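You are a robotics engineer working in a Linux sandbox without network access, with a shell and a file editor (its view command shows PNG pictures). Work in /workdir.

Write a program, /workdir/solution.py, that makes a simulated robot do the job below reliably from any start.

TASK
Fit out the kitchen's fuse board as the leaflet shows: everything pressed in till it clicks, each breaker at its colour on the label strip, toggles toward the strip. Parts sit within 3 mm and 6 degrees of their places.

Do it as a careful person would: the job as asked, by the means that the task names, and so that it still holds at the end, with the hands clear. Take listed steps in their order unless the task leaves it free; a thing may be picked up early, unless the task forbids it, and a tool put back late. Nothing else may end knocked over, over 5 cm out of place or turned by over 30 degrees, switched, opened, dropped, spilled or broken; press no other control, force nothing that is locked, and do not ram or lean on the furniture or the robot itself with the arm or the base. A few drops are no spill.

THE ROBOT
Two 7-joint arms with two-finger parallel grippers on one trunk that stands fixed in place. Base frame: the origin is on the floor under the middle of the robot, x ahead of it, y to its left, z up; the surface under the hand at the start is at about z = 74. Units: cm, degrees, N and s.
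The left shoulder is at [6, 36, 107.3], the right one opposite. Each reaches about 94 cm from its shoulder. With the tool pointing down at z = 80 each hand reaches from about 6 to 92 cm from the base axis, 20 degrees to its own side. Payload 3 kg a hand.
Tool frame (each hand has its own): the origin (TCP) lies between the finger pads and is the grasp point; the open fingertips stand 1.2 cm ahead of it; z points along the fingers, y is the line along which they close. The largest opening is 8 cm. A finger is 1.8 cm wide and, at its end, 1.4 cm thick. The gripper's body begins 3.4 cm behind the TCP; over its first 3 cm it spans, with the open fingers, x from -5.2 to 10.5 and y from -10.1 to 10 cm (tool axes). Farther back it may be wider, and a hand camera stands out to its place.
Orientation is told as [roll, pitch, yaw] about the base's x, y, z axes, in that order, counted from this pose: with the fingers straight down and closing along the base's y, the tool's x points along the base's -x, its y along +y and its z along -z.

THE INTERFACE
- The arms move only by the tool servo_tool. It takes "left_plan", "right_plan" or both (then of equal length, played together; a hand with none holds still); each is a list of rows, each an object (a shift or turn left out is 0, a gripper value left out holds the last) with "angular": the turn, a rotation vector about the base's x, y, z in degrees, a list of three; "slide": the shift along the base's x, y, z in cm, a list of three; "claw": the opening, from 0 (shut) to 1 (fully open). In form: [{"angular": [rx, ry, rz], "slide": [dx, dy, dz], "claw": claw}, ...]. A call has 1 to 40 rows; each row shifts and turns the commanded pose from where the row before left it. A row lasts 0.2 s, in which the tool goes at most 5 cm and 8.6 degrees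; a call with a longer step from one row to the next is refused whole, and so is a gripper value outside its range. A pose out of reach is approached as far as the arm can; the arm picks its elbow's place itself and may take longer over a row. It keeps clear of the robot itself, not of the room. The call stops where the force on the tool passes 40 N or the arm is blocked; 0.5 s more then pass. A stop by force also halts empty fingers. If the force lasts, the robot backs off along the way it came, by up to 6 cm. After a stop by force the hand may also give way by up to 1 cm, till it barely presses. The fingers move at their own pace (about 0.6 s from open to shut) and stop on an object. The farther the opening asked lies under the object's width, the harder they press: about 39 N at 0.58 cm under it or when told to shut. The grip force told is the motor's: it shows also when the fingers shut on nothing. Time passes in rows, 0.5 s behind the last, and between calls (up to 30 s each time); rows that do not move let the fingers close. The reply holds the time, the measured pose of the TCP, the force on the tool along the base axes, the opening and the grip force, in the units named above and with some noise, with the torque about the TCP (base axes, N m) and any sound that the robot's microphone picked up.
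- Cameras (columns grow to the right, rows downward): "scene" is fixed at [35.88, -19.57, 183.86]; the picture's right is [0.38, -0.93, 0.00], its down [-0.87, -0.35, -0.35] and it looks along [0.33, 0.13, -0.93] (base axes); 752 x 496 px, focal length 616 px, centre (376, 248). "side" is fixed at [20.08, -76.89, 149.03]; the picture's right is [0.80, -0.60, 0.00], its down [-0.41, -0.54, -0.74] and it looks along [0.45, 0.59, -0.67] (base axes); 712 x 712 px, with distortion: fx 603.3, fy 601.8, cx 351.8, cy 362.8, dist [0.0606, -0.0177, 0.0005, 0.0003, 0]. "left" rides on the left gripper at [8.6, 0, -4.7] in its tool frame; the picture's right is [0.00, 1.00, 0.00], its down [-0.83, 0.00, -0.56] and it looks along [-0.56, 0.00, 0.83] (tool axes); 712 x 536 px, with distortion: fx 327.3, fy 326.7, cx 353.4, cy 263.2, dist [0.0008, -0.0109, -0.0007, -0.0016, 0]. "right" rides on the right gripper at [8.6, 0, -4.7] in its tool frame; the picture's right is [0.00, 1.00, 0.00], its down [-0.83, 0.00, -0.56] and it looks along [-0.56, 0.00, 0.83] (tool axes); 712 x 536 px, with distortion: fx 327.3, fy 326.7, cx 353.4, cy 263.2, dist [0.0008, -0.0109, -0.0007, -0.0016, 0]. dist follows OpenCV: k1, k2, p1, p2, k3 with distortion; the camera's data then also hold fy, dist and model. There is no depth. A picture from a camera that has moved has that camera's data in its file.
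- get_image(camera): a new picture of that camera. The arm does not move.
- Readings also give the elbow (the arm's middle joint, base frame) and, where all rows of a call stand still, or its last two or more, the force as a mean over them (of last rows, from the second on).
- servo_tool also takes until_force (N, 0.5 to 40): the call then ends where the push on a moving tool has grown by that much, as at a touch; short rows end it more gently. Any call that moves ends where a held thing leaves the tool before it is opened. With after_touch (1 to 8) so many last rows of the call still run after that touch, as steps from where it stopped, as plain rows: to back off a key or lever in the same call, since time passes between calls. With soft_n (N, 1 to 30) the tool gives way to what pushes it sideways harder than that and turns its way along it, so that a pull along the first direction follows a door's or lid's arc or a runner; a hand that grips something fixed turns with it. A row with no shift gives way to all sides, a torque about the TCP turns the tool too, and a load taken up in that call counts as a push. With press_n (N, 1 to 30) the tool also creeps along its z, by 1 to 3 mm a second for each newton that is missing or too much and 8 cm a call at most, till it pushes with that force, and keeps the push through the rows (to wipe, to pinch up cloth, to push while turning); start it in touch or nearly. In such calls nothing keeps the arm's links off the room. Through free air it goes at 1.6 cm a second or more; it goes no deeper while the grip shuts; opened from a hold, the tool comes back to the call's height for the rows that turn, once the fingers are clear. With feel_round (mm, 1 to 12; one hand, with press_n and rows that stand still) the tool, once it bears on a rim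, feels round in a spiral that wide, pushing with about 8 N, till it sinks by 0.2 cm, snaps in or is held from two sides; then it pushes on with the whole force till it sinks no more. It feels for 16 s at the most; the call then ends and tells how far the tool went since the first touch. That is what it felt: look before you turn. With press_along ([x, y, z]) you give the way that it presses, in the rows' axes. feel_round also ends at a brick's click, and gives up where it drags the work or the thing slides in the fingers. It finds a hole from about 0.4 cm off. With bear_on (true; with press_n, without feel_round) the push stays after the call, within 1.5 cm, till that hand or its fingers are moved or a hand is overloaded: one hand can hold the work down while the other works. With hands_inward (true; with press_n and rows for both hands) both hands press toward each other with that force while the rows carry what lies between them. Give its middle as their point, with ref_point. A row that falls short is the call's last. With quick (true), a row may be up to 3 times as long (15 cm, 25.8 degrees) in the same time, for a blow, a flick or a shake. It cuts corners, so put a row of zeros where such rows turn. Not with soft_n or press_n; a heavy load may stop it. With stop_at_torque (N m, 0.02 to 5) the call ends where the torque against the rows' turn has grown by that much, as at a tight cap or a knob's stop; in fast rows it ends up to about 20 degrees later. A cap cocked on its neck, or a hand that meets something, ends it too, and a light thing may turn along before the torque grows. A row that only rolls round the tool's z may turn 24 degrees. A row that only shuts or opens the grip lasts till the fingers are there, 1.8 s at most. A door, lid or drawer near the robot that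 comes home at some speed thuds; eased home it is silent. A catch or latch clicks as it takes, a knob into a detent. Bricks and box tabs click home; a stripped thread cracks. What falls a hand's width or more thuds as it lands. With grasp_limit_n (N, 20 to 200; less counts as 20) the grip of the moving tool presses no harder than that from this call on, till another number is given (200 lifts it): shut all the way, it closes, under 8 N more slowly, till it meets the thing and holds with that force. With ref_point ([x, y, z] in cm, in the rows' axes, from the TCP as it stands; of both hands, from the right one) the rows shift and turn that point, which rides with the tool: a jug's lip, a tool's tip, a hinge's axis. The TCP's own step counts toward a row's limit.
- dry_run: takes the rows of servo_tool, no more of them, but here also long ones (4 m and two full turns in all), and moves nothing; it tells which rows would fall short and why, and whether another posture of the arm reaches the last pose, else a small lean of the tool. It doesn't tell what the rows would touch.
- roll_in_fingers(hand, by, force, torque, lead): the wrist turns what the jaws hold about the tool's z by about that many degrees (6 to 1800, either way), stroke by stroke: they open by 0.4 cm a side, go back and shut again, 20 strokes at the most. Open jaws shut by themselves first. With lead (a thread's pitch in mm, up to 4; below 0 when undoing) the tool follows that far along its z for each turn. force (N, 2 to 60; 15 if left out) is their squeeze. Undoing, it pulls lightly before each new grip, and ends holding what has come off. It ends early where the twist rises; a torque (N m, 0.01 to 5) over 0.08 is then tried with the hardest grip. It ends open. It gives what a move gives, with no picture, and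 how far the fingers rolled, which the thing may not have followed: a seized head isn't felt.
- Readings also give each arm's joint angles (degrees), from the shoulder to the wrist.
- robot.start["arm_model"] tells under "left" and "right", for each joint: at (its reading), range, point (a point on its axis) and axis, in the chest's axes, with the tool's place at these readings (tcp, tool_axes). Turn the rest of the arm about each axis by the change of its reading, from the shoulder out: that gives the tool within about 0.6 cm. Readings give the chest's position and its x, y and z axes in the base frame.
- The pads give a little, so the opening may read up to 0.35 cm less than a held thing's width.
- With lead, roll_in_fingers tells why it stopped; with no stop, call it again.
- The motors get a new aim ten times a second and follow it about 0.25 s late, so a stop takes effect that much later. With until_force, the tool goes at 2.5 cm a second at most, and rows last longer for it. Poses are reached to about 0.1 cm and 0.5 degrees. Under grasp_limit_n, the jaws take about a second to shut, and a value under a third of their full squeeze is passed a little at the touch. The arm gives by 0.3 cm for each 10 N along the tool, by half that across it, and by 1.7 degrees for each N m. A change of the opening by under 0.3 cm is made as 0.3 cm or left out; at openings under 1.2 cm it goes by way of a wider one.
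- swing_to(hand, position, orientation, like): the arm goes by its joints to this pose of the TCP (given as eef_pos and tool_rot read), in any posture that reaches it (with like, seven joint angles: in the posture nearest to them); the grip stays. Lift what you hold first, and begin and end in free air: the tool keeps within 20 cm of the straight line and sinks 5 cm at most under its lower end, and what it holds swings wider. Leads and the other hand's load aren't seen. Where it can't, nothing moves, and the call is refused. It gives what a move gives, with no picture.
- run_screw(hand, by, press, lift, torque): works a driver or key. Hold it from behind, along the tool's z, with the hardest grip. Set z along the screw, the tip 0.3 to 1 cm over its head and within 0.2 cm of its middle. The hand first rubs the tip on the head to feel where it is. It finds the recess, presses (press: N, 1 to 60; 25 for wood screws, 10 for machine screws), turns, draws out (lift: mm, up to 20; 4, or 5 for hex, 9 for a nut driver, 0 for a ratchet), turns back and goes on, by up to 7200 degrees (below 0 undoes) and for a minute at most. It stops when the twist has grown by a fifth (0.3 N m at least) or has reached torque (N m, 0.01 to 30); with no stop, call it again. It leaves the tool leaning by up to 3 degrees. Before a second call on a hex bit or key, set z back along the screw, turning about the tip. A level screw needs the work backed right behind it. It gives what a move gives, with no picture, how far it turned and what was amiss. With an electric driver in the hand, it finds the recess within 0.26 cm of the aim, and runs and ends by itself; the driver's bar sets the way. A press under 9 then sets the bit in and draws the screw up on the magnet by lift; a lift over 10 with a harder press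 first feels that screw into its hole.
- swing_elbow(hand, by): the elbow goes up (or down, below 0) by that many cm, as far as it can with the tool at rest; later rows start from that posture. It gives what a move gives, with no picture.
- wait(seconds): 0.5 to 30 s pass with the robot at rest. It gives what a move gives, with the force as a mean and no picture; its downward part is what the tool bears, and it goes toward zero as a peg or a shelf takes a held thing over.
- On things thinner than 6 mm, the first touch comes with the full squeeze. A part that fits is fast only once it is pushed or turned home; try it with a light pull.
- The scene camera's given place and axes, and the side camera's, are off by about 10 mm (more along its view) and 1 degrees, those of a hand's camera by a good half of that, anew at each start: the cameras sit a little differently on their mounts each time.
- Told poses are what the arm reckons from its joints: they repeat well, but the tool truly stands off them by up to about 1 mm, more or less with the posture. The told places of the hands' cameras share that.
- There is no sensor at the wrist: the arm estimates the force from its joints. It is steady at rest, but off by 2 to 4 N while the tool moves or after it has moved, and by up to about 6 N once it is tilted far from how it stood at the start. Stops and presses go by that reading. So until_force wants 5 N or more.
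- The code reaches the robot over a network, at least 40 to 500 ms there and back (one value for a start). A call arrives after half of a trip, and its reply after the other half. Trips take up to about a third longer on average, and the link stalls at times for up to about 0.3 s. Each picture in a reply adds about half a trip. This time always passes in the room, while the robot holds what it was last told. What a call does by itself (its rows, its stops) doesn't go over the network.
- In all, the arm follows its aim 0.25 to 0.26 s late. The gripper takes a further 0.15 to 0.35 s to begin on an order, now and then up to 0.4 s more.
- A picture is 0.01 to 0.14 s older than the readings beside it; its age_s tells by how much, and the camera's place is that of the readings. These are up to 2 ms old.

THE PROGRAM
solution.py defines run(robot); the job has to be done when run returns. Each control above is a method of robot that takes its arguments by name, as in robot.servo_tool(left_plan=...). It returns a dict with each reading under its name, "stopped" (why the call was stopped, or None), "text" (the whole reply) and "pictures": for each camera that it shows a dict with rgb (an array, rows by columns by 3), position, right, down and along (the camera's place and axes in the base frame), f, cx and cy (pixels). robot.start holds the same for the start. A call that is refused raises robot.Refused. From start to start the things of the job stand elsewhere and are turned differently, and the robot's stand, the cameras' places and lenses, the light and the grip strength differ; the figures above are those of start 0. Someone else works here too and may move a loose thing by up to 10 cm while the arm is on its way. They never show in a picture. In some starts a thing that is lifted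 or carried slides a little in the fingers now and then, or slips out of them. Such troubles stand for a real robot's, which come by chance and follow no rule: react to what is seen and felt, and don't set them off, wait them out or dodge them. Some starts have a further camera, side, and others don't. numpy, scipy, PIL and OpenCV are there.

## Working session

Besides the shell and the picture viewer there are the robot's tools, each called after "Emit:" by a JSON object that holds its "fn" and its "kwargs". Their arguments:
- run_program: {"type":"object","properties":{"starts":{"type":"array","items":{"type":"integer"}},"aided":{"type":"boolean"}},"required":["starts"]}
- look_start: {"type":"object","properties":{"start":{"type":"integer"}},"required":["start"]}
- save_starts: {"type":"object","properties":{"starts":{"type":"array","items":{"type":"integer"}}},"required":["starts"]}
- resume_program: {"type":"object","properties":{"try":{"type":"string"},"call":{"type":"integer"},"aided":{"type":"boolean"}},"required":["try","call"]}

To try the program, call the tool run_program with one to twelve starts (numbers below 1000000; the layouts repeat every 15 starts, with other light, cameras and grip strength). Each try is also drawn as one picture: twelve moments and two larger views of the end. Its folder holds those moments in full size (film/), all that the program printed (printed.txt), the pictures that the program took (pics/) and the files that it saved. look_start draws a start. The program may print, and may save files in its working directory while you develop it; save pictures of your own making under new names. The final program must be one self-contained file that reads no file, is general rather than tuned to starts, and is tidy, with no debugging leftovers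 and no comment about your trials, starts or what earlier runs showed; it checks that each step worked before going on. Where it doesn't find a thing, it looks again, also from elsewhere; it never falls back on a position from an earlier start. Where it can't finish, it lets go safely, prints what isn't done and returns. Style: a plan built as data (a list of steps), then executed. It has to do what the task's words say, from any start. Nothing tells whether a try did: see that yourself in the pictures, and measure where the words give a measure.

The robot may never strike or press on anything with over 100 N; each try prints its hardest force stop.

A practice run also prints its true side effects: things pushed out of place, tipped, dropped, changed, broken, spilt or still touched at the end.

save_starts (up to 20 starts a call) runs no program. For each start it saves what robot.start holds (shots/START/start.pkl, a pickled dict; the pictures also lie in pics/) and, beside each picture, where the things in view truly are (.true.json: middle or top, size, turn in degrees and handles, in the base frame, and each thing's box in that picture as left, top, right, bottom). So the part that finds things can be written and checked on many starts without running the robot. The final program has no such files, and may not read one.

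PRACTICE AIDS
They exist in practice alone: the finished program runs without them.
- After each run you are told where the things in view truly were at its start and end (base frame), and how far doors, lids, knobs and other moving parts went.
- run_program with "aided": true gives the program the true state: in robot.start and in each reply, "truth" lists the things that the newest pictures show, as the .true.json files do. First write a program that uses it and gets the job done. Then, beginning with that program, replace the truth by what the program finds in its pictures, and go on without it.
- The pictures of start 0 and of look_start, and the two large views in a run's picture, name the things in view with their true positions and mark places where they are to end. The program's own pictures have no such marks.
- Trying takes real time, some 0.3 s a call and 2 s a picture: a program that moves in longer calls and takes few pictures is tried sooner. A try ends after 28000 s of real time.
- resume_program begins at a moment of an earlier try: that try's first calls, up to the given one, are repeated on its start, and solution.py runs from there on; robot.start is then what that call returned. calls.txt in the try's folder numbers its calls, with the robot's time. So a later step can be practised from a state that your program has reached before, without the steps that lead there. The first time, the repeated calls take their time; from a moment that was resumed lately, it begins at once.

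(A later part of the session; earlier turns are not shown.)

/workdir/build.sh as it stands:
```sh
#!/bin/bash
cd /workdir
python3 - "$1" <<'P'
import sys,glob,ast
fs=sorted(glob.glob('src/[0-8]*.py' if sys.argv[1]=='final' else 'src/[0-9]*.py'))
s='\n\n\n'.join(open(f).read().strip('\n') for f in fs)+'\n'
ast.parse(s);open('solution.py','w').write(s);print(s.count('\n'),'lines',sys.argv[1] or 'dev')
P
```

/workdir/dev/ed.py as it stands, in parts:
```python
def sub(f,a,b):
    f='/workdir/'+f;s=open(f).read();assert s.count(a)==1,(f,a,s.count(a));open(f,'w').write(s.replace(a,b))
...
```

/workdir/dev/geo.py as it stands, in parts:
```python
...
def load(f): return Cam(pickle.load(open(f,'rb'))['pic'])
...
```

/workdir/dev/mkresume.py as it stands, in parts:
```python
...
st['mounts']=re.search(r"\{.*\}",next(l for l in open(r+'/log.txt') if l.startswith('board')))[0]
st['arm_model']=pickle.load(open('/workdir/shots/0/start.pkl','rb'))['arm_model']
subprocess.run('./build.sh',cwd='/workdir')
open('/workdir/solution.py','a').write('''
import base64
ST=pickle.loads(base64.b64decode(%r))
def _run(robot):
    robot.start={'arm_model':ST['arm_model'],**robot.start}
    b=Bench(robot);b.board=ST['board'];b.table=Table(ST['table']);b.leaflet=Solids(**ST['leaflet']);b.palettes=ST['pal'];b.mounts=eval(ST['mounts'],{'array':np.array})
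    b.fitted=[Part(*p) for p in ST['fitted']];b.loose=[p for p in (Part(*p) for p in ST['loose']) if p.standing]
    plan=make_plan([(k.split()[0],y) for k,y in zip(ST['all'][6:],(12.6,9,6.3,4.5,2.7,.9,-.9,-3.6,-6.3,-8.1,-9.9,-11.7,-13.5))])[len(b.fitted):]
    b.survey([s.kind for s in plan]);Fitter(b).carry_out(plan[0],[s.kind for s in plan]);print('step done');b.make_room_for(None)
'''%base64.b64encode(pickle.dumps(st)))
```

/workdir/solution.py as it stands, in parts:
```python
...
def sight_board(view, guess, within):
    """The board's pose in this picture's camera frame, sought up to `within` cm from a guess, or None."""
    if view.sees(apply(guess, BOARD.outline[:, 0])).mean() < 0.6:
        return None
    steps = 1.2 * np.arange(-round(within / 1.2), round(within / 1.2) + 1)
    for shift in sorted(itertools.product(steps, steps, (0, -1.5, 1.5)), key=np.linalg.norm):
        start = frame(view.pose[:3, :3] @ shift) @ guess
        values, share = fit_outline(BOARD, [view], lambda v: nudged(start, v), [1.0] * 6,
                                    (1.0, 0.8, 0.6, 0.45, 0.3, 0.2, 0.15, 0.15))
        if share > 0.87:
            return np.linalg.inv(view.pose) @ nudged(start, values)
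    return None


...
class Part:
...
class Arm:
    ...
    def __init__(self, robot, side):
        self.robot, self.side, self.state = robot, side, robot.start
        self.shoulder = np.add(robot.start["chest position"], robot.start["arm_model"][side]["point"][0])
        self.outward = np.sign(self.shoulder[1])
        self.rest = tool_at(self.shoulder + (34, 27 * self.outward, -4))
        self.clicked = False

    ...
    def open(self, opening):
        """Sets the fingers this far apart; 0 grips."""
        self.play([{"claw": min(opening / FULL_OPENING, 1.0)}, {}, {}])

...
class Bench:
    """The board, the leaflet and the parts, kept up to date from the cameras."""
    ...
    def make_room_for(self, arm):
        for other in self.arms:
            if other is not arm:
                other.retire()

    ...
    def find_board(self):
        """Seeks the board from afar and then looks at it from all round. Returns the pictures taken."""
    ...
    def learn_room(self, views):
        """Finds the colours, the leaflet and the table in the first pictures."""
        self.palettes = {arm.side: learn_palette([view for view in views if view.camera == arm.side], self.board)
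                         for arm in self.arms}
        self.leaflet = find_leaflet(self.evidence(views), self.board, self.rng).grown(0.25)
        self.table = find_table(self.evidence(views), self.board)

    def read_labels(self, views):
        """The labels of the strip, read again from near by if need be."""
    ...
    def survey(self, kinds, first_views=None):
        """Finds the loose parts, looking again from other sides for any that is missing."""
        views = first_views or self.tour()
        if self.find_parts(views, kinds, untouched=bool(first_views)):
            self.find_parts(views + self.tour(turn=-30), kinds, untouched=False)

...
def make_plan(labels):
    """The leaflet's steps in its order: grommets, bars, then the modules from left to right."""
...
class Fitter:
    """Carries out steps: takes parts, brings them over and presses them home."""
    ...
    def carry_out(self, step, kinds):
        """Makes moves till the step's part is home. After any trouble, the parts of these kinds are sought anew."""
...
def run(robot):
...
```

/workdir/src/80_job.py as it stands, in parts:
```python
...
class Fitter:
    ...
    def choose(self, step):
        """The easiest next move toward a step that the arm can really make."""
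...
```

```bash
cd /workdir; cat src/80_job.py; ls runs/032_start1200; tail -60 runs/032_start1200/calls.txt | cut -c1-150; cat runs/032_start1200/printed.txt
```

```text
# ----------------------------------------------------------------- the job

BAR_COLOURS = ("green", "blue", "blue")  # from left to right, as the leaflet shows them


@dataclass
class Step:
    """A kind of part to be pressed into a seat, which is a pose in the board's frame."""
    kind: str
    seat: np.ndarray
    place: str


def make_plan(labels):
    """The leaflet's steps in its order: grommets, bars, then the modules from left to right."""
    rows = list(zip(ROW_YS, ("left", "middle", "right"), BAR_COLOURS))
    return ([Step("grommet", frame((HOLE_X, y, FLOOR - 0.75)), f"{name} hole") for y, name, _ in rows]
            + [Step(f"{colour} bar", frame((RIB_X, y, FLOOR)), f"{name} rib") for y, name, colour in rows]
            + [Step(f"{colour} module", frame((RAIL_X, y, FLOOR + 0.2)), f"label {number} of the strip")
               for number, (colour, y) in enumerate(labels, 1)])


class Fitter:
    """Carries out steps: takes parts, brings them over and presses them home."""

    def __init__(self, bench):
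        self.bench, self.shunned, self.doubted = bench, [], []

    @property
    def planner(self):
        bench = self.bench
        return Planner(bench.arms, bench.table, bench.ground, bench.fixed, bench.loose, self.shunned)

    def choose(self, step):
        """The easiest next move toward a step that the arm can really make."""
        bench = self.bench
        if all(part.kind != step.kind for part in bench.loose):
            raise Trouble(f"no {step.kind} was found")
        for _ in range(8):
            move = self.planner.next_move(step.kind, bench.board @ step.seat)
            if not move:
                break
            bench.make_room_for(move.arm)
            taking, leaving = move.ends
            way = raised(taking, 10), taking, raised(taking, 10), raised(leaving, 10), leaving
            if move.arm.can_follow(*way):
                return move
            self.shunned.append((move.arm, leaving if move.arm.can_follow(*way[:3]) else taking))
        raise Trouble(f"no grip on the {step.kind} was found")

    def reach(self, move):
        """Brings the open hand over the part and looks at it; returns whether the move still suits its pose."""
        arm, part, planned = move.arm, move.part, move.part.pose
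        arm.open(move.opening)
        self.bench.travel(arm, part.pose @ move.approach)
        if not self.bench.check_place(arm, part) and all(np.linalg.norm(part.centre - p) > 0.5 for p in self.doubted):
            self.doubted.append(part.centre)
            raise Trouble(f"the {part.kind} is not where it was seen")
        return np.linalg.norm((part.pose - planned)[:3] * (4, 4, 4, 1)) < 0.8

    def take(self, move):
        arm, part = move.arm, move.part
        tool = part.pose @ move.approach
        arm.go(raised(tool, arm.pose[2, 3] - tool[2, 3]), within=0.15)
        if not arm.lower(tool, stride=0.5):
            arm.go(tool, within=0.15, until_force=8)
        elif arm.pose[2, 3] - tool[2, 3] > 0.35:
            raise Trouble(f"the hand met something on its way down to the {part.kind}")
        arm.open(0)
        part.pose = arm.pose @ np.linalg.inv(move.grip)
        if abs(arm.reading("opening") - move.width) > 0.45:
            raise Trouble(f"the fingers did not close on the {part.kind} as they should")
        arm.open(arm.reading("opening") - 0.3)  # jaws that drive on would shoot a slipping part away

    def drag(self, move):
        arm, (start, end) = move.arm, move.ends
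        arm.go(raised(start, arm.pose[2, 3] - start[2, 3]), within=0.15)
        if arm.lower(raised(start, 0.6), stride=0.5) or not arm.lower(raised(start, -0.8)):
            raise Trouble(f"the fingertips did not meet the top of the {move.part.kind}")
        arm.drag((end - start)[:3, 3] * (1, 1, 0))
        arm.lift()
        self.bench.find_again(move.part, move.goal)

    def sight(self, move):
        """Measures the hold and the goal in one picture; returns the goal."""
        if not move.arm.holding:
            raise Trouble("the part left the fingers")
        bench = self.bench
        view = bench.look(move.arm)
        move.grip = bench.check_hold(move.arm, view, move.part, move.grip)
        if move.purpose != "seat":
            return move.goal
        held = move.part.shape.solids.at(move.arm.pose @ np.linalg.inv(move.grip))
        return bench.check_seat(view, move.goal, (solids_of(bench.fitted + bench.loose) + held).grown(0.2))

    def set_down(self, move):
        arm = move.arm
        self.bench.travel(arm, move.goal @ move.grip, move.part, move.grip)
        tool = self.sight(move) @ move.grip
        arm.go(raised(tool, arm.pose[2, 3] - tool[2, 3]))
        if not (arm.lower(raised(tool, 0.6), stride=0.5) or arm.lower(raised(tool, -0.8))):
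            raise Trouble(f"the {move.part.kind} did not meet the table")
        arm.open(move.width + 1.6)
        arm.lift()
        move.part.pose = move.goal
        if not move.part.level:
            self.bench.find_again(move.part, come_to_rest(move.part.shape, move.goal))

    def hook(self, move):
        """Draws the catch in with the held module, and puts that back where it stood."""
        arm, origin = move.arm, move.part.pose
        self.bench.travel(arm, move.goal @ move.grip, move.part, move.grip)
        tool = self.sight(move) @ move.grip
        arm.go(raised(tool, arm.pose[2, 3] - tool[2, 3]), within=0.15)
        arm.lower(raised(tool, -0.15))
        if arm.pose[2, 3] - tool[2, 3] > 0.35:
            raise Trouble(f"the {move.part.kind} did not go over the {move.catch.kind}")
        arm.follow(np.array([arm.pose, move.pull @ arm.pose]), stride=0.4, until_force=15)
        arm.lift()
        move.catch.pose = move.pull @ move.catch.pose
        self.set_down(replace(move, goal=origin))
        self.bench.find_again(move.catch, move.catch.pose)

    def push_on_top(self, move):
        """Lets go of a part that sits in its seat, and presses on its top with the shut fingertips."""
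        arm, top = move.arm, apply(move.goal, move.part.shape.hull[:, 2].max() * UP)
        arm.open(move.width + 1.6)
        arm.lift()
        arm.open(0)
        tips = apply(arm.pose, [(x, 0, 1.2) for x in (-0.9, 0.9)])
        tool = frame(top - tips[tips[:, 2].argmin()]) @ arm.pose
        arm.go(raised(tool, 1.5), within=0.15, until_force=12)
        arm.lower(raised(tool, -0.3))
        arm.press()

    def press_home(self, move):
        arm, is_module = move.arm, move.part.sort == "module"
        aside, hover = frame((0, -0.4 * is_module, 0)), 2.8 if is_module else 1.5
        self.bench.travel(arm, move.goal @ aside @ move.grip, move.part, move.grip)
        tool = self.sight(move) @ aside @ move.grip
        arm.go(raised(tool, arm.pose[2, 3] - tool[2, 3]), within=0.15)
        arm.lower(raised(tool, hover), stride=0.5)
        for _ in range(3):
            tool = self.sight(move) @ frame((0, -0.03 * is_module, 0)) @ move.grip
            arm.clicked = False
            arm.go(raised(tool, hover), within=0.05, until_force=12)
            arm.lower(raised(tool, -0.1))
            if arm.pose[2, 3] - tool[2, 3] > 0.3:
                arm.feel()
            miss = arm.pose[:3, 3] - tool[:3, 3]
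            if miss[2] < 0.45 and np.hypot(*miss[:2]) < 0.6:
                arm.press()
                if not arm.clicked and move.part.kind == "grommet":
                    self.push_on_top(move)
            if arm.clicked:
                arm.open(move.width + 1.6 if arm.holding else 0)
                arm.lift()
                self.bench.loose.remove(move.part)
                self.bench.fitted.append(Part(move.part.kind, move.goal))
                return
            arm.lift()
            if not arm.holding:
                break
        raise Trouble(f"the {move.part.kind} did not click")

    def let_go(self, move):
        """Puts a part that is still held down on a free place of the table, and gets the hand clear."""
        arm = move.arm
        if arm.holding and np.linalg.norm((arm.pose - move.ends[0])[:3, 3]) > 1:
            with suppress(Trouble):
                self.bench.travel(arm, self.planner.refuge(move).ends[1], move.part, move.grip)
            with suppress(Trouble):
                if arm.holding:
                    arm.lower(raised(arm.pose, TABLE_Z - arm.pose[2, 3]), stride=0.4)
        arm.open(max(move.width + 1.6, arm.reading("opening")))
        with suppress(Trouble):
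            arm.go(raised(arm.pose, max(TABLE_Z + 14 - arm.pose[2, 3], 0)))

    def carry_out(self, step, kinds):
        """Makes moves till the step's part is home. After any trouble, the parts of these kinds are sought anew."""
        actions = {"seat": self.press_home, "park": self.set_down, "drag": self.drag, "hook": self.hook}
        troubles, self.shunned, self.doubted = 0, [], []
        for _ in range(30):
            move = None
            try:
                move = self.choose(step)
                if not self.reach(move):
                    continue
                if move.purpose != "drag":
                    self.take(move)
                actions[move.purpose](move)
                if move.purpose == "seat":
                    return
            except Trouble as trouble:
                troubles += 1 if move else 3
                if move:
                    self.shunned += [(move.arm, tool) for tool in move.ends[:1 if move.purpose == "seat" else 2]]
                    self.let_go(move)
                    self.bench.loose.remove(move.part)
                if troubles > 11:
                    raise
                print(f"{step.place}: {trouble}; looking again.")
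                self.bench.survey(kinds)
        raise Trouble("too many moves were needed")


def run(robot):
    bench, plan = Bench(robot), None
    try:
        views = bench.find_board()
        bench.learn_room(views)
        plan = make_plan(bench.read_labels(views))
        bench.survey([step.kind for step in plan], views)
        fitter = Fitter(bench)
        while plan:
            fitter.carry_out(plan[0], [step.kind for step in plan])
            plan.pop(0)
        print("All parts clicked home.")
    except Trouble as trouble:
        undone = "; ".join(f"{step.kind} at {step.place}" for step in plan) if plan else "everything"
        print(f"Stopped: {trouble}. Not fitted: {undone}.")
    with suppress(Trouble):
        bench.make_room_for(None)
calls.txt
film
film.png
pics
printed.txt
solution.py
215 494.0 s swing_elbow
216 494.2 s get_image
217 495.6 s servo_tool
218 501.6 s servo_tool
219 506.1 s servo_tool
220 506.3 s get_image
221 510.1 s servo_tool
222 511.1 s swing_elbow
223 511.3 s get_image
224 515.1 s servo_tool
225 516.3 s swing_elbow
226 516.5 s get_image
227 519.0 s servo_tool
228 519.2 s get_image
229 522.6 s servo_tool
230 522.8 s get_image
231 526.6 s servo_tool
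232 526.8 s get_image
233 530.4 s servo_tool
234 530.6 s get_image
235 539.9 s servo_tool
236 546.0 s servo_tool
237 549.7 s servo_tool
238 549.9 s get_image
239 553.8 s servo_tool
240 554.8 s swing_elbow
241 555.0 s get_image
242 558.8 s servo_tool
243 560.1 s swing_elbow
244 560.2 s get_image
245 563.2 s servo_tool
246 563.4 s get_image
247 566.8 s servo_tool
248 566.9 s get_image
249 570.7 s servo_tool
250 571.7 s swing_elbow
251 571.9 s get_image
252 575.5 s servo_tool
253 576.8 s swing_elbow
254 577.0 s get_image
255 578.4 s servo_tool
256 584.5 s servo_tool
257 588.8 s servo_tool
258 588.9 s get_image
259 592.8 s servo_tool
260 592.9 s get_image
261 596.7 s servo_tool
262 597.7 s swing_elbow
263 597.9 s get_image
264 600.5 s servo_tool
265 600.6 s get_image
266 604.0 s servo_tool
267 604.2 s get_image
268 608.0 s servo_tool
269 609.0 s swing_elbow
270 609.2 s get_image
271 612.8 s servo_tool
272 613.8 s swing_elbow
273 614.0 s get_image
274 627.8 s servo_tool
middle hole: the fingers did not close on the grommet as they should; looking again.
right hole: no grip on the grommet was found; looking again.
right hole: no grip on the grommet was found; looking again.
right hole: no grip on the grommet was found; looking again.
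Stopped: no grip on the grommet was found. Not fitted: grommet at right hole; green bar at left rib; blue bar at middle rib; blue bar at right rib; red module at label 1 of the strip; black module at label 2 of the strip; purple module at label 3 of the strip; blue module at label 4 of the strip; orange module at label 5 of the strip; green module at label 6 of the strip; white module at label 7 of the strip; black module at label 8 of the strip; purple module at label 9 of the strip; purple module at label 10 of the strip; orange module at label 11 of the strip; green module at label 12 of the strip; white module at label 13 of the strip.
```

```bash
cd /workdir; sed -n 100,200p runs/032_start1200/calls.txt | paste - - - - | column -t | cut -c1-170; cat dev/t_hook.py; cat dev/t_s.py
```

```text
exec(open('/workdir/dev/t_s.py').read())
def play(b,k,seat):
    for it in range(6):
        t=time.time();m=plan_of(b).next_move(k,b.board@seat)
        if m is None: print('  NONE t%.0f'%(time.time()-t));return
        print(desc(m,k),'' if m.pull is None else 'pull%s grip%s'%(m.pull[:2,3].round(1),m.grip[:3,3].round(1)),'t%.0f'%(time.time()-t),flush=True)
        if m.purpose=='hook': m.catch.pose=m.pull@m.catch.pose
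        elif m.part.kind==k and m.purpose!='drag': return
        else: m.part.pose=m.goal if m.purpose!='park' else come_to_rest(m.part.shape,m.goal)
if __name__=='__main__':
  for x,y in ((96.4,-57.3),(97.5,-57.3),(98.5,-57.3)):
    b=state_of('029_start105',0);b.loose=[p for p in b.loose if p.kind!='grommet']+[Part('grommet',flat(x,y))];print(x,y,np.hypot(x-6,y+36));play(b,'grommet',steps()[2][1])
  b=state_of('026_start89',3);play(b,'green bar',steps()[3][1])
NOX=1
exec(open('/workdir/dev/t_x.py').read())
def state_of(run,i=-1):
    r,rec=load_run(run);S=[x for x in rec if x[0]=='survey'];st=S[i][3];table=S[0][3]['table']
    b=Bench.__new__(Bench);b.arms=arms;b.board=st['board'];b.table=Table(table[0][table[1]>0]);b.leaflet=Solids(**st['leaflet']);b.palettes=st['pal'];b.rng=np.random.default_rng(0)
    b.loose=[Part(*p) for p in st['loose']];b.fitted=[Part(*p) for p in st['fitted']];b.run=r;b.rec=S[i]
    return b
def plan_of(b): return Planner(arms,b.table,b.ground,b.fixed,b.loose,[])

def play_step(b,k,seat,lim=-1):
    for it in range(10):
        t=time.time();m=plan_of(b).next_move(k,b.board@seat)
        if m is None: print('  NONE');return 99
        if m.cost>lim: print(desc(m,k),'t%.0f'%(time.time()-t),flush=True)
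        m.part.pose=m.goal if m.purpose!='park' else come_to_rest(m.part.shape,m.goal)
        if m.purpose=='seat': b.loose.remove(m.part);b.fitted.append(m.part);return it+1bash: column: command not found
```

```bash
cd /workdir; sed -n 100,200p runs/032_start1200/calls.txt | sed 's/servo_tool/sv/;s/get_image/IMG/;s/swing_elbow/elb/' | paste - - - - - -
```

```text
100 232.8 s IMG	101 235.5 s sv	102 235.7 s IMG	103 239.1 s sv	104 239.3 s IMG	105 243.1 s sv
106 244.1 s elb	107 244.2 s IMG	108 247.8 s sv	109 248.8 s elb	110 249.0 s IMG	111 271.6 s sv
112 277.5 s sv	113 277.7 s IMG	114 281.5 s sv	115 281.7 s IMG	116 285.5 s sv	117 286.4 s elb
118 286.6 s IMG	119 290.4 s sv	120 291.6 s elb	121 291.8 s IMG	122 302.8 s sv	123 303.0 s dry_run
124 304.7 s sv	125 309.0 s sv	126 309.2 s IMG	127 310.4 s sv	128 314.9 s sv	129 316.0 s sv
130 317.7 s sv	131 319.0 s sv	132 323.0 s sv	133 323.2 s IMG	134 324.4 s sv	135 328.9 s sv
136 330.6 s sv	137 332.3 s sv	138 333.6 s sv	139 340.8 s sv	140 343.2 s swing_to	141 343.4 s dry_run
142 345.1 s sv	143 349.9 s sv	144 350.1 s IMG	145 351.3 s sv	146 355.4 s sv	147 356.5 s sv
148 358.2 s sv	149 359.5 s sv	150 362.4 s sv	151 362.6 s IMG	152 363.8 s sv	153 366.3 s sv
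154 366.5 s IMG	155 367.8 s sv	156 370.1 s sv	157 371.4 s sv	158 374.0 s sv	159 376.6 s sv
160 377.7 s sv	161 379.6 s sv	162 384.6 s sv	163 384.7 s IMG	164 388.6 s sv	165 388.7 s IMG
166 392.5 s sv	167 392.7 s IMG	168 395.6 s sv	169 395.8 s IMG	170 399.2 s sv	171 399.4 s IMG
172 403.2 s sv	173 404.2 s elb	174 404.4 s IMG	175 408.0 s sv	176 409.3 s elb	177 409.5 s IMG
178 411.3 s sv	179 417.4 s sv	180 421.8 s sv	181 422.8 s elb	182 423.0 s IMG	183 426.8 s sv
184 427.0 s IMG	185 430.8 s sv	186 431.0 s IMG	187 433.7 s sv	188 433.9 s IMG	189 437.3 s sv
190 438.3 s elb	191 438.5 s IMG	192 442.3 s sv	193 443.5 s elb	194 443.7 s IMG	195 447.3 s sv
196 448.6 s elb	197 448.8 s IMG	198 458.4 s sv	199 464.4 s sv	200 468.1 s sv	
```

```bash
cd /workdir; cat > dev/mk1200.py <<'E'
import subprocess,pickle,base64
subprocess.run('./build.sh',cwd='/workdir')
am=pickle.load(open('/workdir/shots/0/start.pkl','rb'))['arm_model']
s=open('/workdir/solution.py').read().replace('if share > 0.87:','if share > 0.76:')
open('/workdir/solution.py','w').write(s+'''
import base64
AM=pickle.loads(base64.b64decode(%r))
def _run(robot):
    robot.start={'arm_model':AM,**robot.start}
    robot.start['pictures']={'scene':0}
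    b=Bench(robot);views=b.find_board();b.learn_room(views);plan=make_plan(b.read_labels(views))
    b.fitted=[Part('grommet',b.board@s.seat) for s in plan[:2]];plan=plan[2:]
    b.survey([s.kind for s in plan],views);Fitter(b).carry_out(plan[0],[s.kind for s in plan]);print('step done');b.make_room_for(None)
'''%base64.b64encode(pickle.dumps(am)))
E
python3 dev/mk1200.py
```

```text
1950 lines dev
```

Emit:
{"fn": "resume_program", "kwargs": {"try": "032_start1200", "call": 160, "aided": true}}

```text
start 1200: the program ran to its end; ended at 782 s after 161 calls; force stops 0; side effects: none; picture: runs/033_start1200/film.png
truly, at the start (base frame, cm): cable grommet middle [75.0, 25.3, 74.8], turned -89.0 degrees; cable grommet middle [63.1, -57.7, 74.8], turned -113.0 degrees; cable grommet middle [86.3, -57.7, 74.8], turned -99.0 degrees; green earth bar middle [94.5, -38.2, 75.2], turned -99.0 degrees; blue neutral bar middle [88.1, 11.6, 75.2], turned -63.0 degrees; blue neutral bar middle [82.4, 25.5, 75.2], turned -110.0 degrees; red main switch middle [78.1, 4.5, 77.6], turned -78.0 degrees; black trip switch middle [64.2, 5.4, 77.6], turned -118.0 degrees; purple breaker middle [59.8, -45.3, 77.6], turned -81.0 degrees; blue breaker middle [62.7, 19.9, 77.6], turned -96.0 degrees; orange breaker middle [73.2, -48.0, 77.6], turned -65.0 degrees; green breaker middle [77.2, 19.3, 77.6], turned -92.0 degrees; white blank middle [63.9, 28.7, 77.3], turned -53.0 degrees; black trip switch middle [74.5, -39.4, 77.6], turned -75.0 degrees; purple breaker middle [63.1, 12.5, 77.6], turned -73.0 degrees; purple breaker middle [62.1, -52.4, 77.6], turned -78.0 degrees
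truly, at the end (base frame, cm): cable grommet middle [83.2, -17.0, 75.7], turned -25.0 degrees; cable grommet middle [83.2, -7.0, 75.7], turned 161.0 degrees; cable grommet middle [83.2, -27.0, 75.7], turned -74.0 degrees; green earth bar middle [94.5, -38.2, 75.2], turned -99.0 degrees; blue neutral bar middle [88.1, 11.6, 75.2], turned -63.0 degrees; blue neutral bar middle [82.4, 25.5, 75.2], turned -110.0 degrees; red main switch middle [78.1, 4.5, 77.6], turned -78.0 degrees; black trip switch middle [64.2, 5.4, 77.6], turned -118.0 degrees; purple breaker middle [59.8, -45.3, 77.6], turned -81.0 degrees; blue breaker middle [62.7, 19.9, 77.6], turned -96.0 degrees; orange breaker middle [66.2, -71.5, 77.6], turned -174.0 degrees; green breaker middle [77.2, 19.3, 77.6], turned -92.0 degrees; white blank middle [63.9, 28.7, 77.3], turned -53.0 degrees; black trip switch middle [74.5, -39.4, 77.6], turned -75.0 degrees; purple breaker middle [63.1, 12.5, 77.6], turned -73.0 degrees; purple breaker middle [62.1, -52.4, 77.6], turned -78.0 degrees
right hole: the part left the fingers; looking again.
step done
real 349 s, 161 calls, 461 MB
```

```bash
cd /workdir; grep -v "^    c.* elbow" runs/033_start1200/log.txt | awk '/^parts/{p=1} p' | cut -c1-260 | awk '!/^    c/ || /until|press|\[.[a-zA-Z]/' | head -80
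```

```text
parts t13 missing [] greb(94.5,-38.1,-9 q0.88) blub(88.0,11.6,27 q0.80) blub(82.4,25.4,-21 q0.45) redu(78.0,4.5,12 q0.84) puru(62.1,-52.4,12 q0.74) bluu(62.7,19.9,-6 q0.65) orau(76.1,11.3,28 q0.74) greu(77.1,19.3,-3 q0.86) puru(63.1,12.5,17 q0.66) puru(59.8,-4
MOVE c42 for grommet right hole: right orange module [ 73.15 -47.96  77.63] w4.5/6.1 tilt0 head115 st60.0 -> park[ 66.47 -71.97] up0 tilt0 head-0 st61.7 cost 0.5 t23.8
  place [ 0.08  0.07 -0.  ]/[ 0.   0.  -0.4] share 0.86 True
    c47 r n9 until=6  [73.35, -48.06, 80.01] [0.0, -0.2, 114.4] F [-0.5, 1.4, 0.1] op 6.1 0.1 t 500.9 
    c48 r n2 until=8  [73.26, -48.14, 80.03] [0.0, -0.2, 114.4] F [0.8, 1.8, 0.4] op 6.1 0.0 t 502.0 
    c51 r n21  [66.2, -71.88, 88.56] [-0.2, 0.3, 0.0] F [-0.7, 1.4, -0.9] op 4.2 0.1 t 509.9 ['heard: thud', 'stopped in row 21 (right hand): the held thing left the tool; the commanded pose is now th']
  !set_down: the part left the fingers
  INSPECT orange module [ 66.17 -71.43  77.64] q0.51 4 -> [ 66.19 -71.46  77.63] up[ 0. -0.  1.] q0.81 [('orange breaker', [66.2, -71.5, 77.6], 0)]
parts t75 missing [] greb(94.5,-38.1,-8 q0.91) blub(88.0,11.6,27 q0.79) blub(82.4,25.4,-21 q0.50) redu(78.1,4.5,12 q0.78) puru(62.1,-52.4,12 q0.76) bluu(62.7,19.9,-6 q0.75) orau(76.1,11.3,28 q0.71) greu(77.2,19.3,-2 q0.86) puru(63.1,12.5,17 q0.69) puru(59.8,-4
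MOVE c101 for grommet right hole: right orange module [ 66.19 -71.46  77.63] w1.7/3.3 tilt40 head96 st55.0 -> hook[ 96.35 -57.23] up0 tilt40 head165 st71.6 cost 73.9 t15.3
  place [-0.01  0.05  0.  ]/[0.  0.  0.1] share 0.87 True
    c107 r n18 until=6  [65.92, -68.02, 78.18] [-0.2, 40.1, 96.0] F [-2.7, 0.2, 0.8] op 3.27 0.1 t 670.3 
    c108 r n2 until=8  [65.93, -68.01, 78.05] [-0.2, 40.1, 96.0] F [-1.4, 0.4, -0.1] op 3.27 0.0 t 671.4 
  hold [-0.05 -0.03 -0.03]/[-0.1  0.6 -0.1] share 0.93 of 2
    c115 r n14 until=6  [92.98, -56.34, 79.25] [0.1, 40.6, 164.9] F [0.2, 1.6, 2.9] op 1.76 24.7 t 684.4 
    c116 r n20 until=15  [85.75, -54.45, 79.21] [0.1, 40.6, 164.9] F [2.9, 0.9, -2.2] op 1.76 25.0 t 689.1 
  hold [0.09 0.07 0.12]/[ 0.1 -1.8  0.2] share 0.91 of 2
    c122 r n7 until=6  [65.88, -68.02, 78.58] [0.4, 39.2, 96.4] F [-1.5, 0.3, 1.7] op 1.76 25.1 t 699.1 
    c123 r n7 until=6  [65.95, -67.98, 78.06] [0.4, 39.2, 96.4] F [-0.6, 0.3, 1.0] op 1.76 24.9 t 700.9 ['stopped in row 5 (right hand): the force on the tool changed by as much as was asked; the ']
  INSPECT grommet [ 89.13 -55.3   74.82] q1.00 4 -> [ 89.44 -55.48  74.82] up[-0.  0.  1.] q1.52 [('cable grommet', [89.4, -55.5, 74.8], 0)]
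MOVE c137 for grommet right hole: right grommet [ 89.44 -55.48  74.82] w3.0/4.6 tilt25 head160 st70.8 -> SEAT tilt25 head180 st62.9 cost 7.0 t1.9
  place [ 0.06 -0.02  0.  ]/[-0.  0. -0.] share 1.00 True
    c143 r n20 until=6  [89.44, -55.36, 76.31] [0.1, 25.1, 160.5] F [0.2, 2.0, 0.5] op 4.56 0.0 t 744.2 
    c144 r n2 until=8  [89.51, -55.48, 76.31] [-0.4, 25.4, 159.8] F [-0.7, 1.9, 1.2] op 4.56 0.1 t 745.3 
  hold [-0.    0.05  0.06]/[ 0.1 -1.1 -0. ] share 0.94 of 2
  seat [-0.    0.05 -0.01] [-0.    0.    0.02] share 0.95
    c150 r n9 until=6  [83.23, -26.91, 78.59] [0.3, 24.0, -179.9] F [0.2, 1.0, 1.6] op 2.87 26.4 t 755.3 
  hold [ 0.02 -0.07  0.03]/[-0.3  0.3  0. ] share 0.89 of 2
  seat [-0.02  0.03  0.02] [-0.02  0.   -0.05] share 0.88
    c152 r n2 until=12  [83.21, -27.0, 78.61] [-0.5, 24.1, 179.7] F [-1.5, 0.7, -0.3] op 2.87 26.0 t 756.7 
    c153 r n2 until=12  [83.13, -26.86, 78.48] [-0.1, 24.4, -179.6] F [-0.3, 0.5, 1.2] op 2.87 26.6 t 757.8 
    c154 r n2 until=12  [83.21, -26.94, 78.57] [-0.1, 24.4, 179.9] F [-0.8, 1.3, -0.5] op 2.87 26.3 t 758.9 
    c155 r n8 until=6  [83.2, -26.94, 77.65] [-0.1, 23.7, 179.9] F [-0.3, 2.5, 0.5] op 2.87 26.2 t 761.0 ['stopped in row 7 (right hand): the force on the tool changed by as much as was asked; the ']
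    c156 r n3 press=8 feel_=3  [83.18, -26.92, 77.19] [-0.6, 24.9, 179.5] F [1.2, 2.7, 1.4] op 2.87 25.8 t 767.1 ['the right tool went since the first touch: [-0.05, 0.01, -0.34]', 'stopped in row 3 (right hand): it sank and bears again, or is held from two si
  FEEL grommet touch [-0.01  0.01  0.61]/[-0.1  0.5 -0.1] end [0.02 0.05 0.15]/[ 0.3 -0.7 -0.3]
    c158 r n10 press=30  [83.24, -26.91, 77.05] [-0.9, 25.7, 179.7] F [-0.7, 1.7, 28.2] op 2.85 40.6 t 771.0 ['heard: snap']
  PRESS grommet touch [0.02 0.05 0.15]/[ 0.3 -0.7 -0.3] end [0.11 0.07 0.01]/[ 0.6 -1.5  0.1] click True
```

View /workdir/runs/033_start1200/film.png

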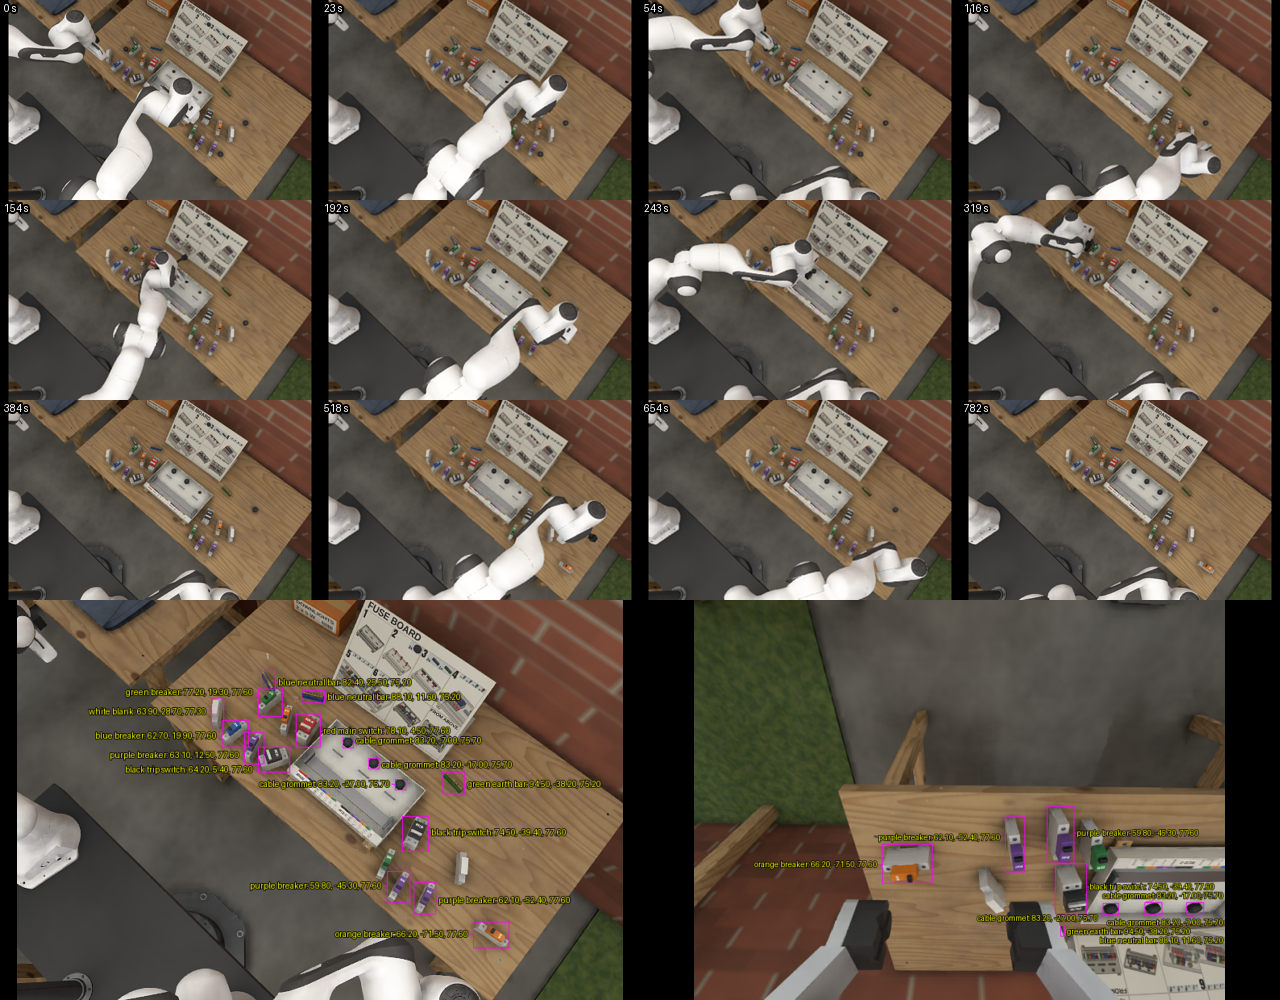

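```bash
cd /workdir; cp -r src src_033; python3 - <<'E'
exec(open('dev/ed.py').read())
import inspect
print(open('dev/ed.py').read())
E
cat dev/t_plan.py; nproc
```

```text
def sub(f,a,b):
    f='/workdir/'+f;s=open(f).read();assert s.count(a)==1,(f,a,s.count(a));open(f,'w').write(s.replace(a,b))
def between(f,a,b,new):
    f='/workdir/'+f;s=open(f).read();assert s.count(a)==1,(f,a);i=s.index(a);j=s.index(b,i) if b else len(s);open(f,'w').write(s[:i]+new+s[j:])

exec(open('/workdir/dev/lib.py').read())
F=pickle.load(open('/workdir/dev/found.pk','rb'));C=pickle.load(open('/workdir/dev/cal.pk','rb'))
st=load_run('016_start44')[1][0][3];F[44]=(st['loose'],{**st['leaflet'],'half':st['leaflet']['half']-.5},st['table']);C[44]=(st['board'],)
class Rb: start=pickle.load(open('/workdir/shots/0/start.pkl','rb'))
arms=[Arm(Rb,'right'),Arm(Rb,'left')]
ORDER='red black purple blue orange green white black purple purple orange green white'.split()
def steps():
    o=[('grommet',frame((HOLE_X,y,.8))) for y in (10,0,-10)]+[(c+' bar',frame((RIB_X,y,FLOOR))) for c,y in (('green',10),('blue',0),('blue',-10))]
    y=14.4
    for c in ORDER:
        w=MODULE_UNITS[c]*PITCH;o.append((c+' module',frame((RAIL_X,y-w/2,1.75))));y-=w
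    return o
def desc(m,k):
    T0,T1=m.ends
    tl=lambda T:'%d/%d/%.1f'%(round(np.linalg.norm(m.arm.bearing(T)[0])),m.arm.bearing(T)[1],m.arm.stretch(T))
    return '  %s: %s %s(%.0f,%.0f) w%.1f/%.1f o%.1f %s -> %s %s c%.1f'%(k,m.arm.side[0],m.part.kind*(m.part.kind!=k),*m.part.pose[:2,3],m.width,m.opening,np.hypot(*m.grip[:2,3]),tl(T0),'seat' if m.purpose=='seat' else m.purpose+'%s up%.0f'%(m.goal[:2,3].round(),np.degrees(np.arccos(min(1,m.goal[2,2])))),tl(T1),m.cost)
def planner(s,parts,fitted):
    P,leaf,table=F[s];bs=BOARD.solids.at(C[s][0])
    return Planner(arms,Table(table[0][table[1]>0]),TABLE+bs[:1],bs[1:]+Solids(**leaf).grown(np.array((.25,1.05,.25)))+solids_of(fitted),parts,[])
def solve_step(s,parts,fitted,k,seat,out,lim):
    for it in range(10):
        m=planner(s,parts,fitted).next_move(k,seat)
        if m is None: out.append('  NONE '+k);parts.remove(next(p for p in parts if p.kind==k));return 99
        if m.cost>lim or m.part.kind!=k or m.opening>m.width+1.7: out.append(desc(m,k))
        m.part.pose=m.goal if m.purpose!='park' else come_to_rest(m.part.shape,m.goal)
        if m.purpose=='seat': parts.remove(m.part);fitted.append(m.part);return it+1
    return 98
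if __name__=='__main__' and 'NOMAIN' not in globals():
  for s in map(int,sys.argv[1:]):
    t=time.time();parts=[Part(k,p@HALF_TURN if abs(yaw_of(p))>90 else p) for k,p in F[s][0]];fitted=[];out=[]
    n=sum(solve_step(s,parts,fitted,k,C[s][0]@seat,out,21) for k,seat in steps())
    print(s,'moves',n,'t %.1f'%(time.time()-t));print('\n'.join(out),flush=True)
2
```

```bash
cd /workdir; export OMP_NUM_THREADS=1; python3 - <<'E'
exec(open('dev/ed.py').read())
sub('src/80_job.py','''        troubles, self.shunned, self.doubted = 0, [], []
        for _ in range(30):
            move = None
            try:
                move = self.choose(step)
''','''        troubles, unsure, self.shunned, self.doubted = 0, False, [], []
        for _ in range(30):
            move = None
            try:
                if unsure:
                    self.bench.survey(kinds)
                    unsure = False
                move = self.choose(step)
''')
sub('src/80_job.py','''                    self.bench.loose.remove(move.part)
                if troubles > 11:
                    raise
                print(f"{step.place}: {trouble}; looking again.")
                self.bench.survey(kinds)
''','''                    self.bench.loose = [part for part in self.bench.loose if part is not move.part]
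                if troubles > 11:
                    raise
                print(f"{step.place}: {trouble}; looking again.")
                unsure = True
''')
E
./build.sh; awk 'length>120' src/[0-8]*.py; (timeout 560 python3 dev/t_plan.py 30 31 32 33 34 35 36 37 > v/p1.txt 2>&1 &  timeout 560 python3 dev/t_plan.py 38 39 40 41 42 43 44 > v/p2.txt 2>&1; wait); grep -h -E "moves|NONE|Error" v/p1.txt v/p2.txt
```

```text
1953 lines dev
30 moves 26 t 14.5
31 moves 25 t 12.8
32 moves 27 t 15.3
33 moves 26 t 13.0
34 moves 27 t 13.2
35 moves 28 t 15.8
36 moves 26 t 14.1
37 moves 25 t 13.2
38 moves 26 t 16.8
39 moves 27 t 18.6
40 moves 26 t 18.3
41 moves 25 t 13.2
42 moves 26 t 13.1
43 moves 24 t 9.8
44 moves 26 t 16.6
```

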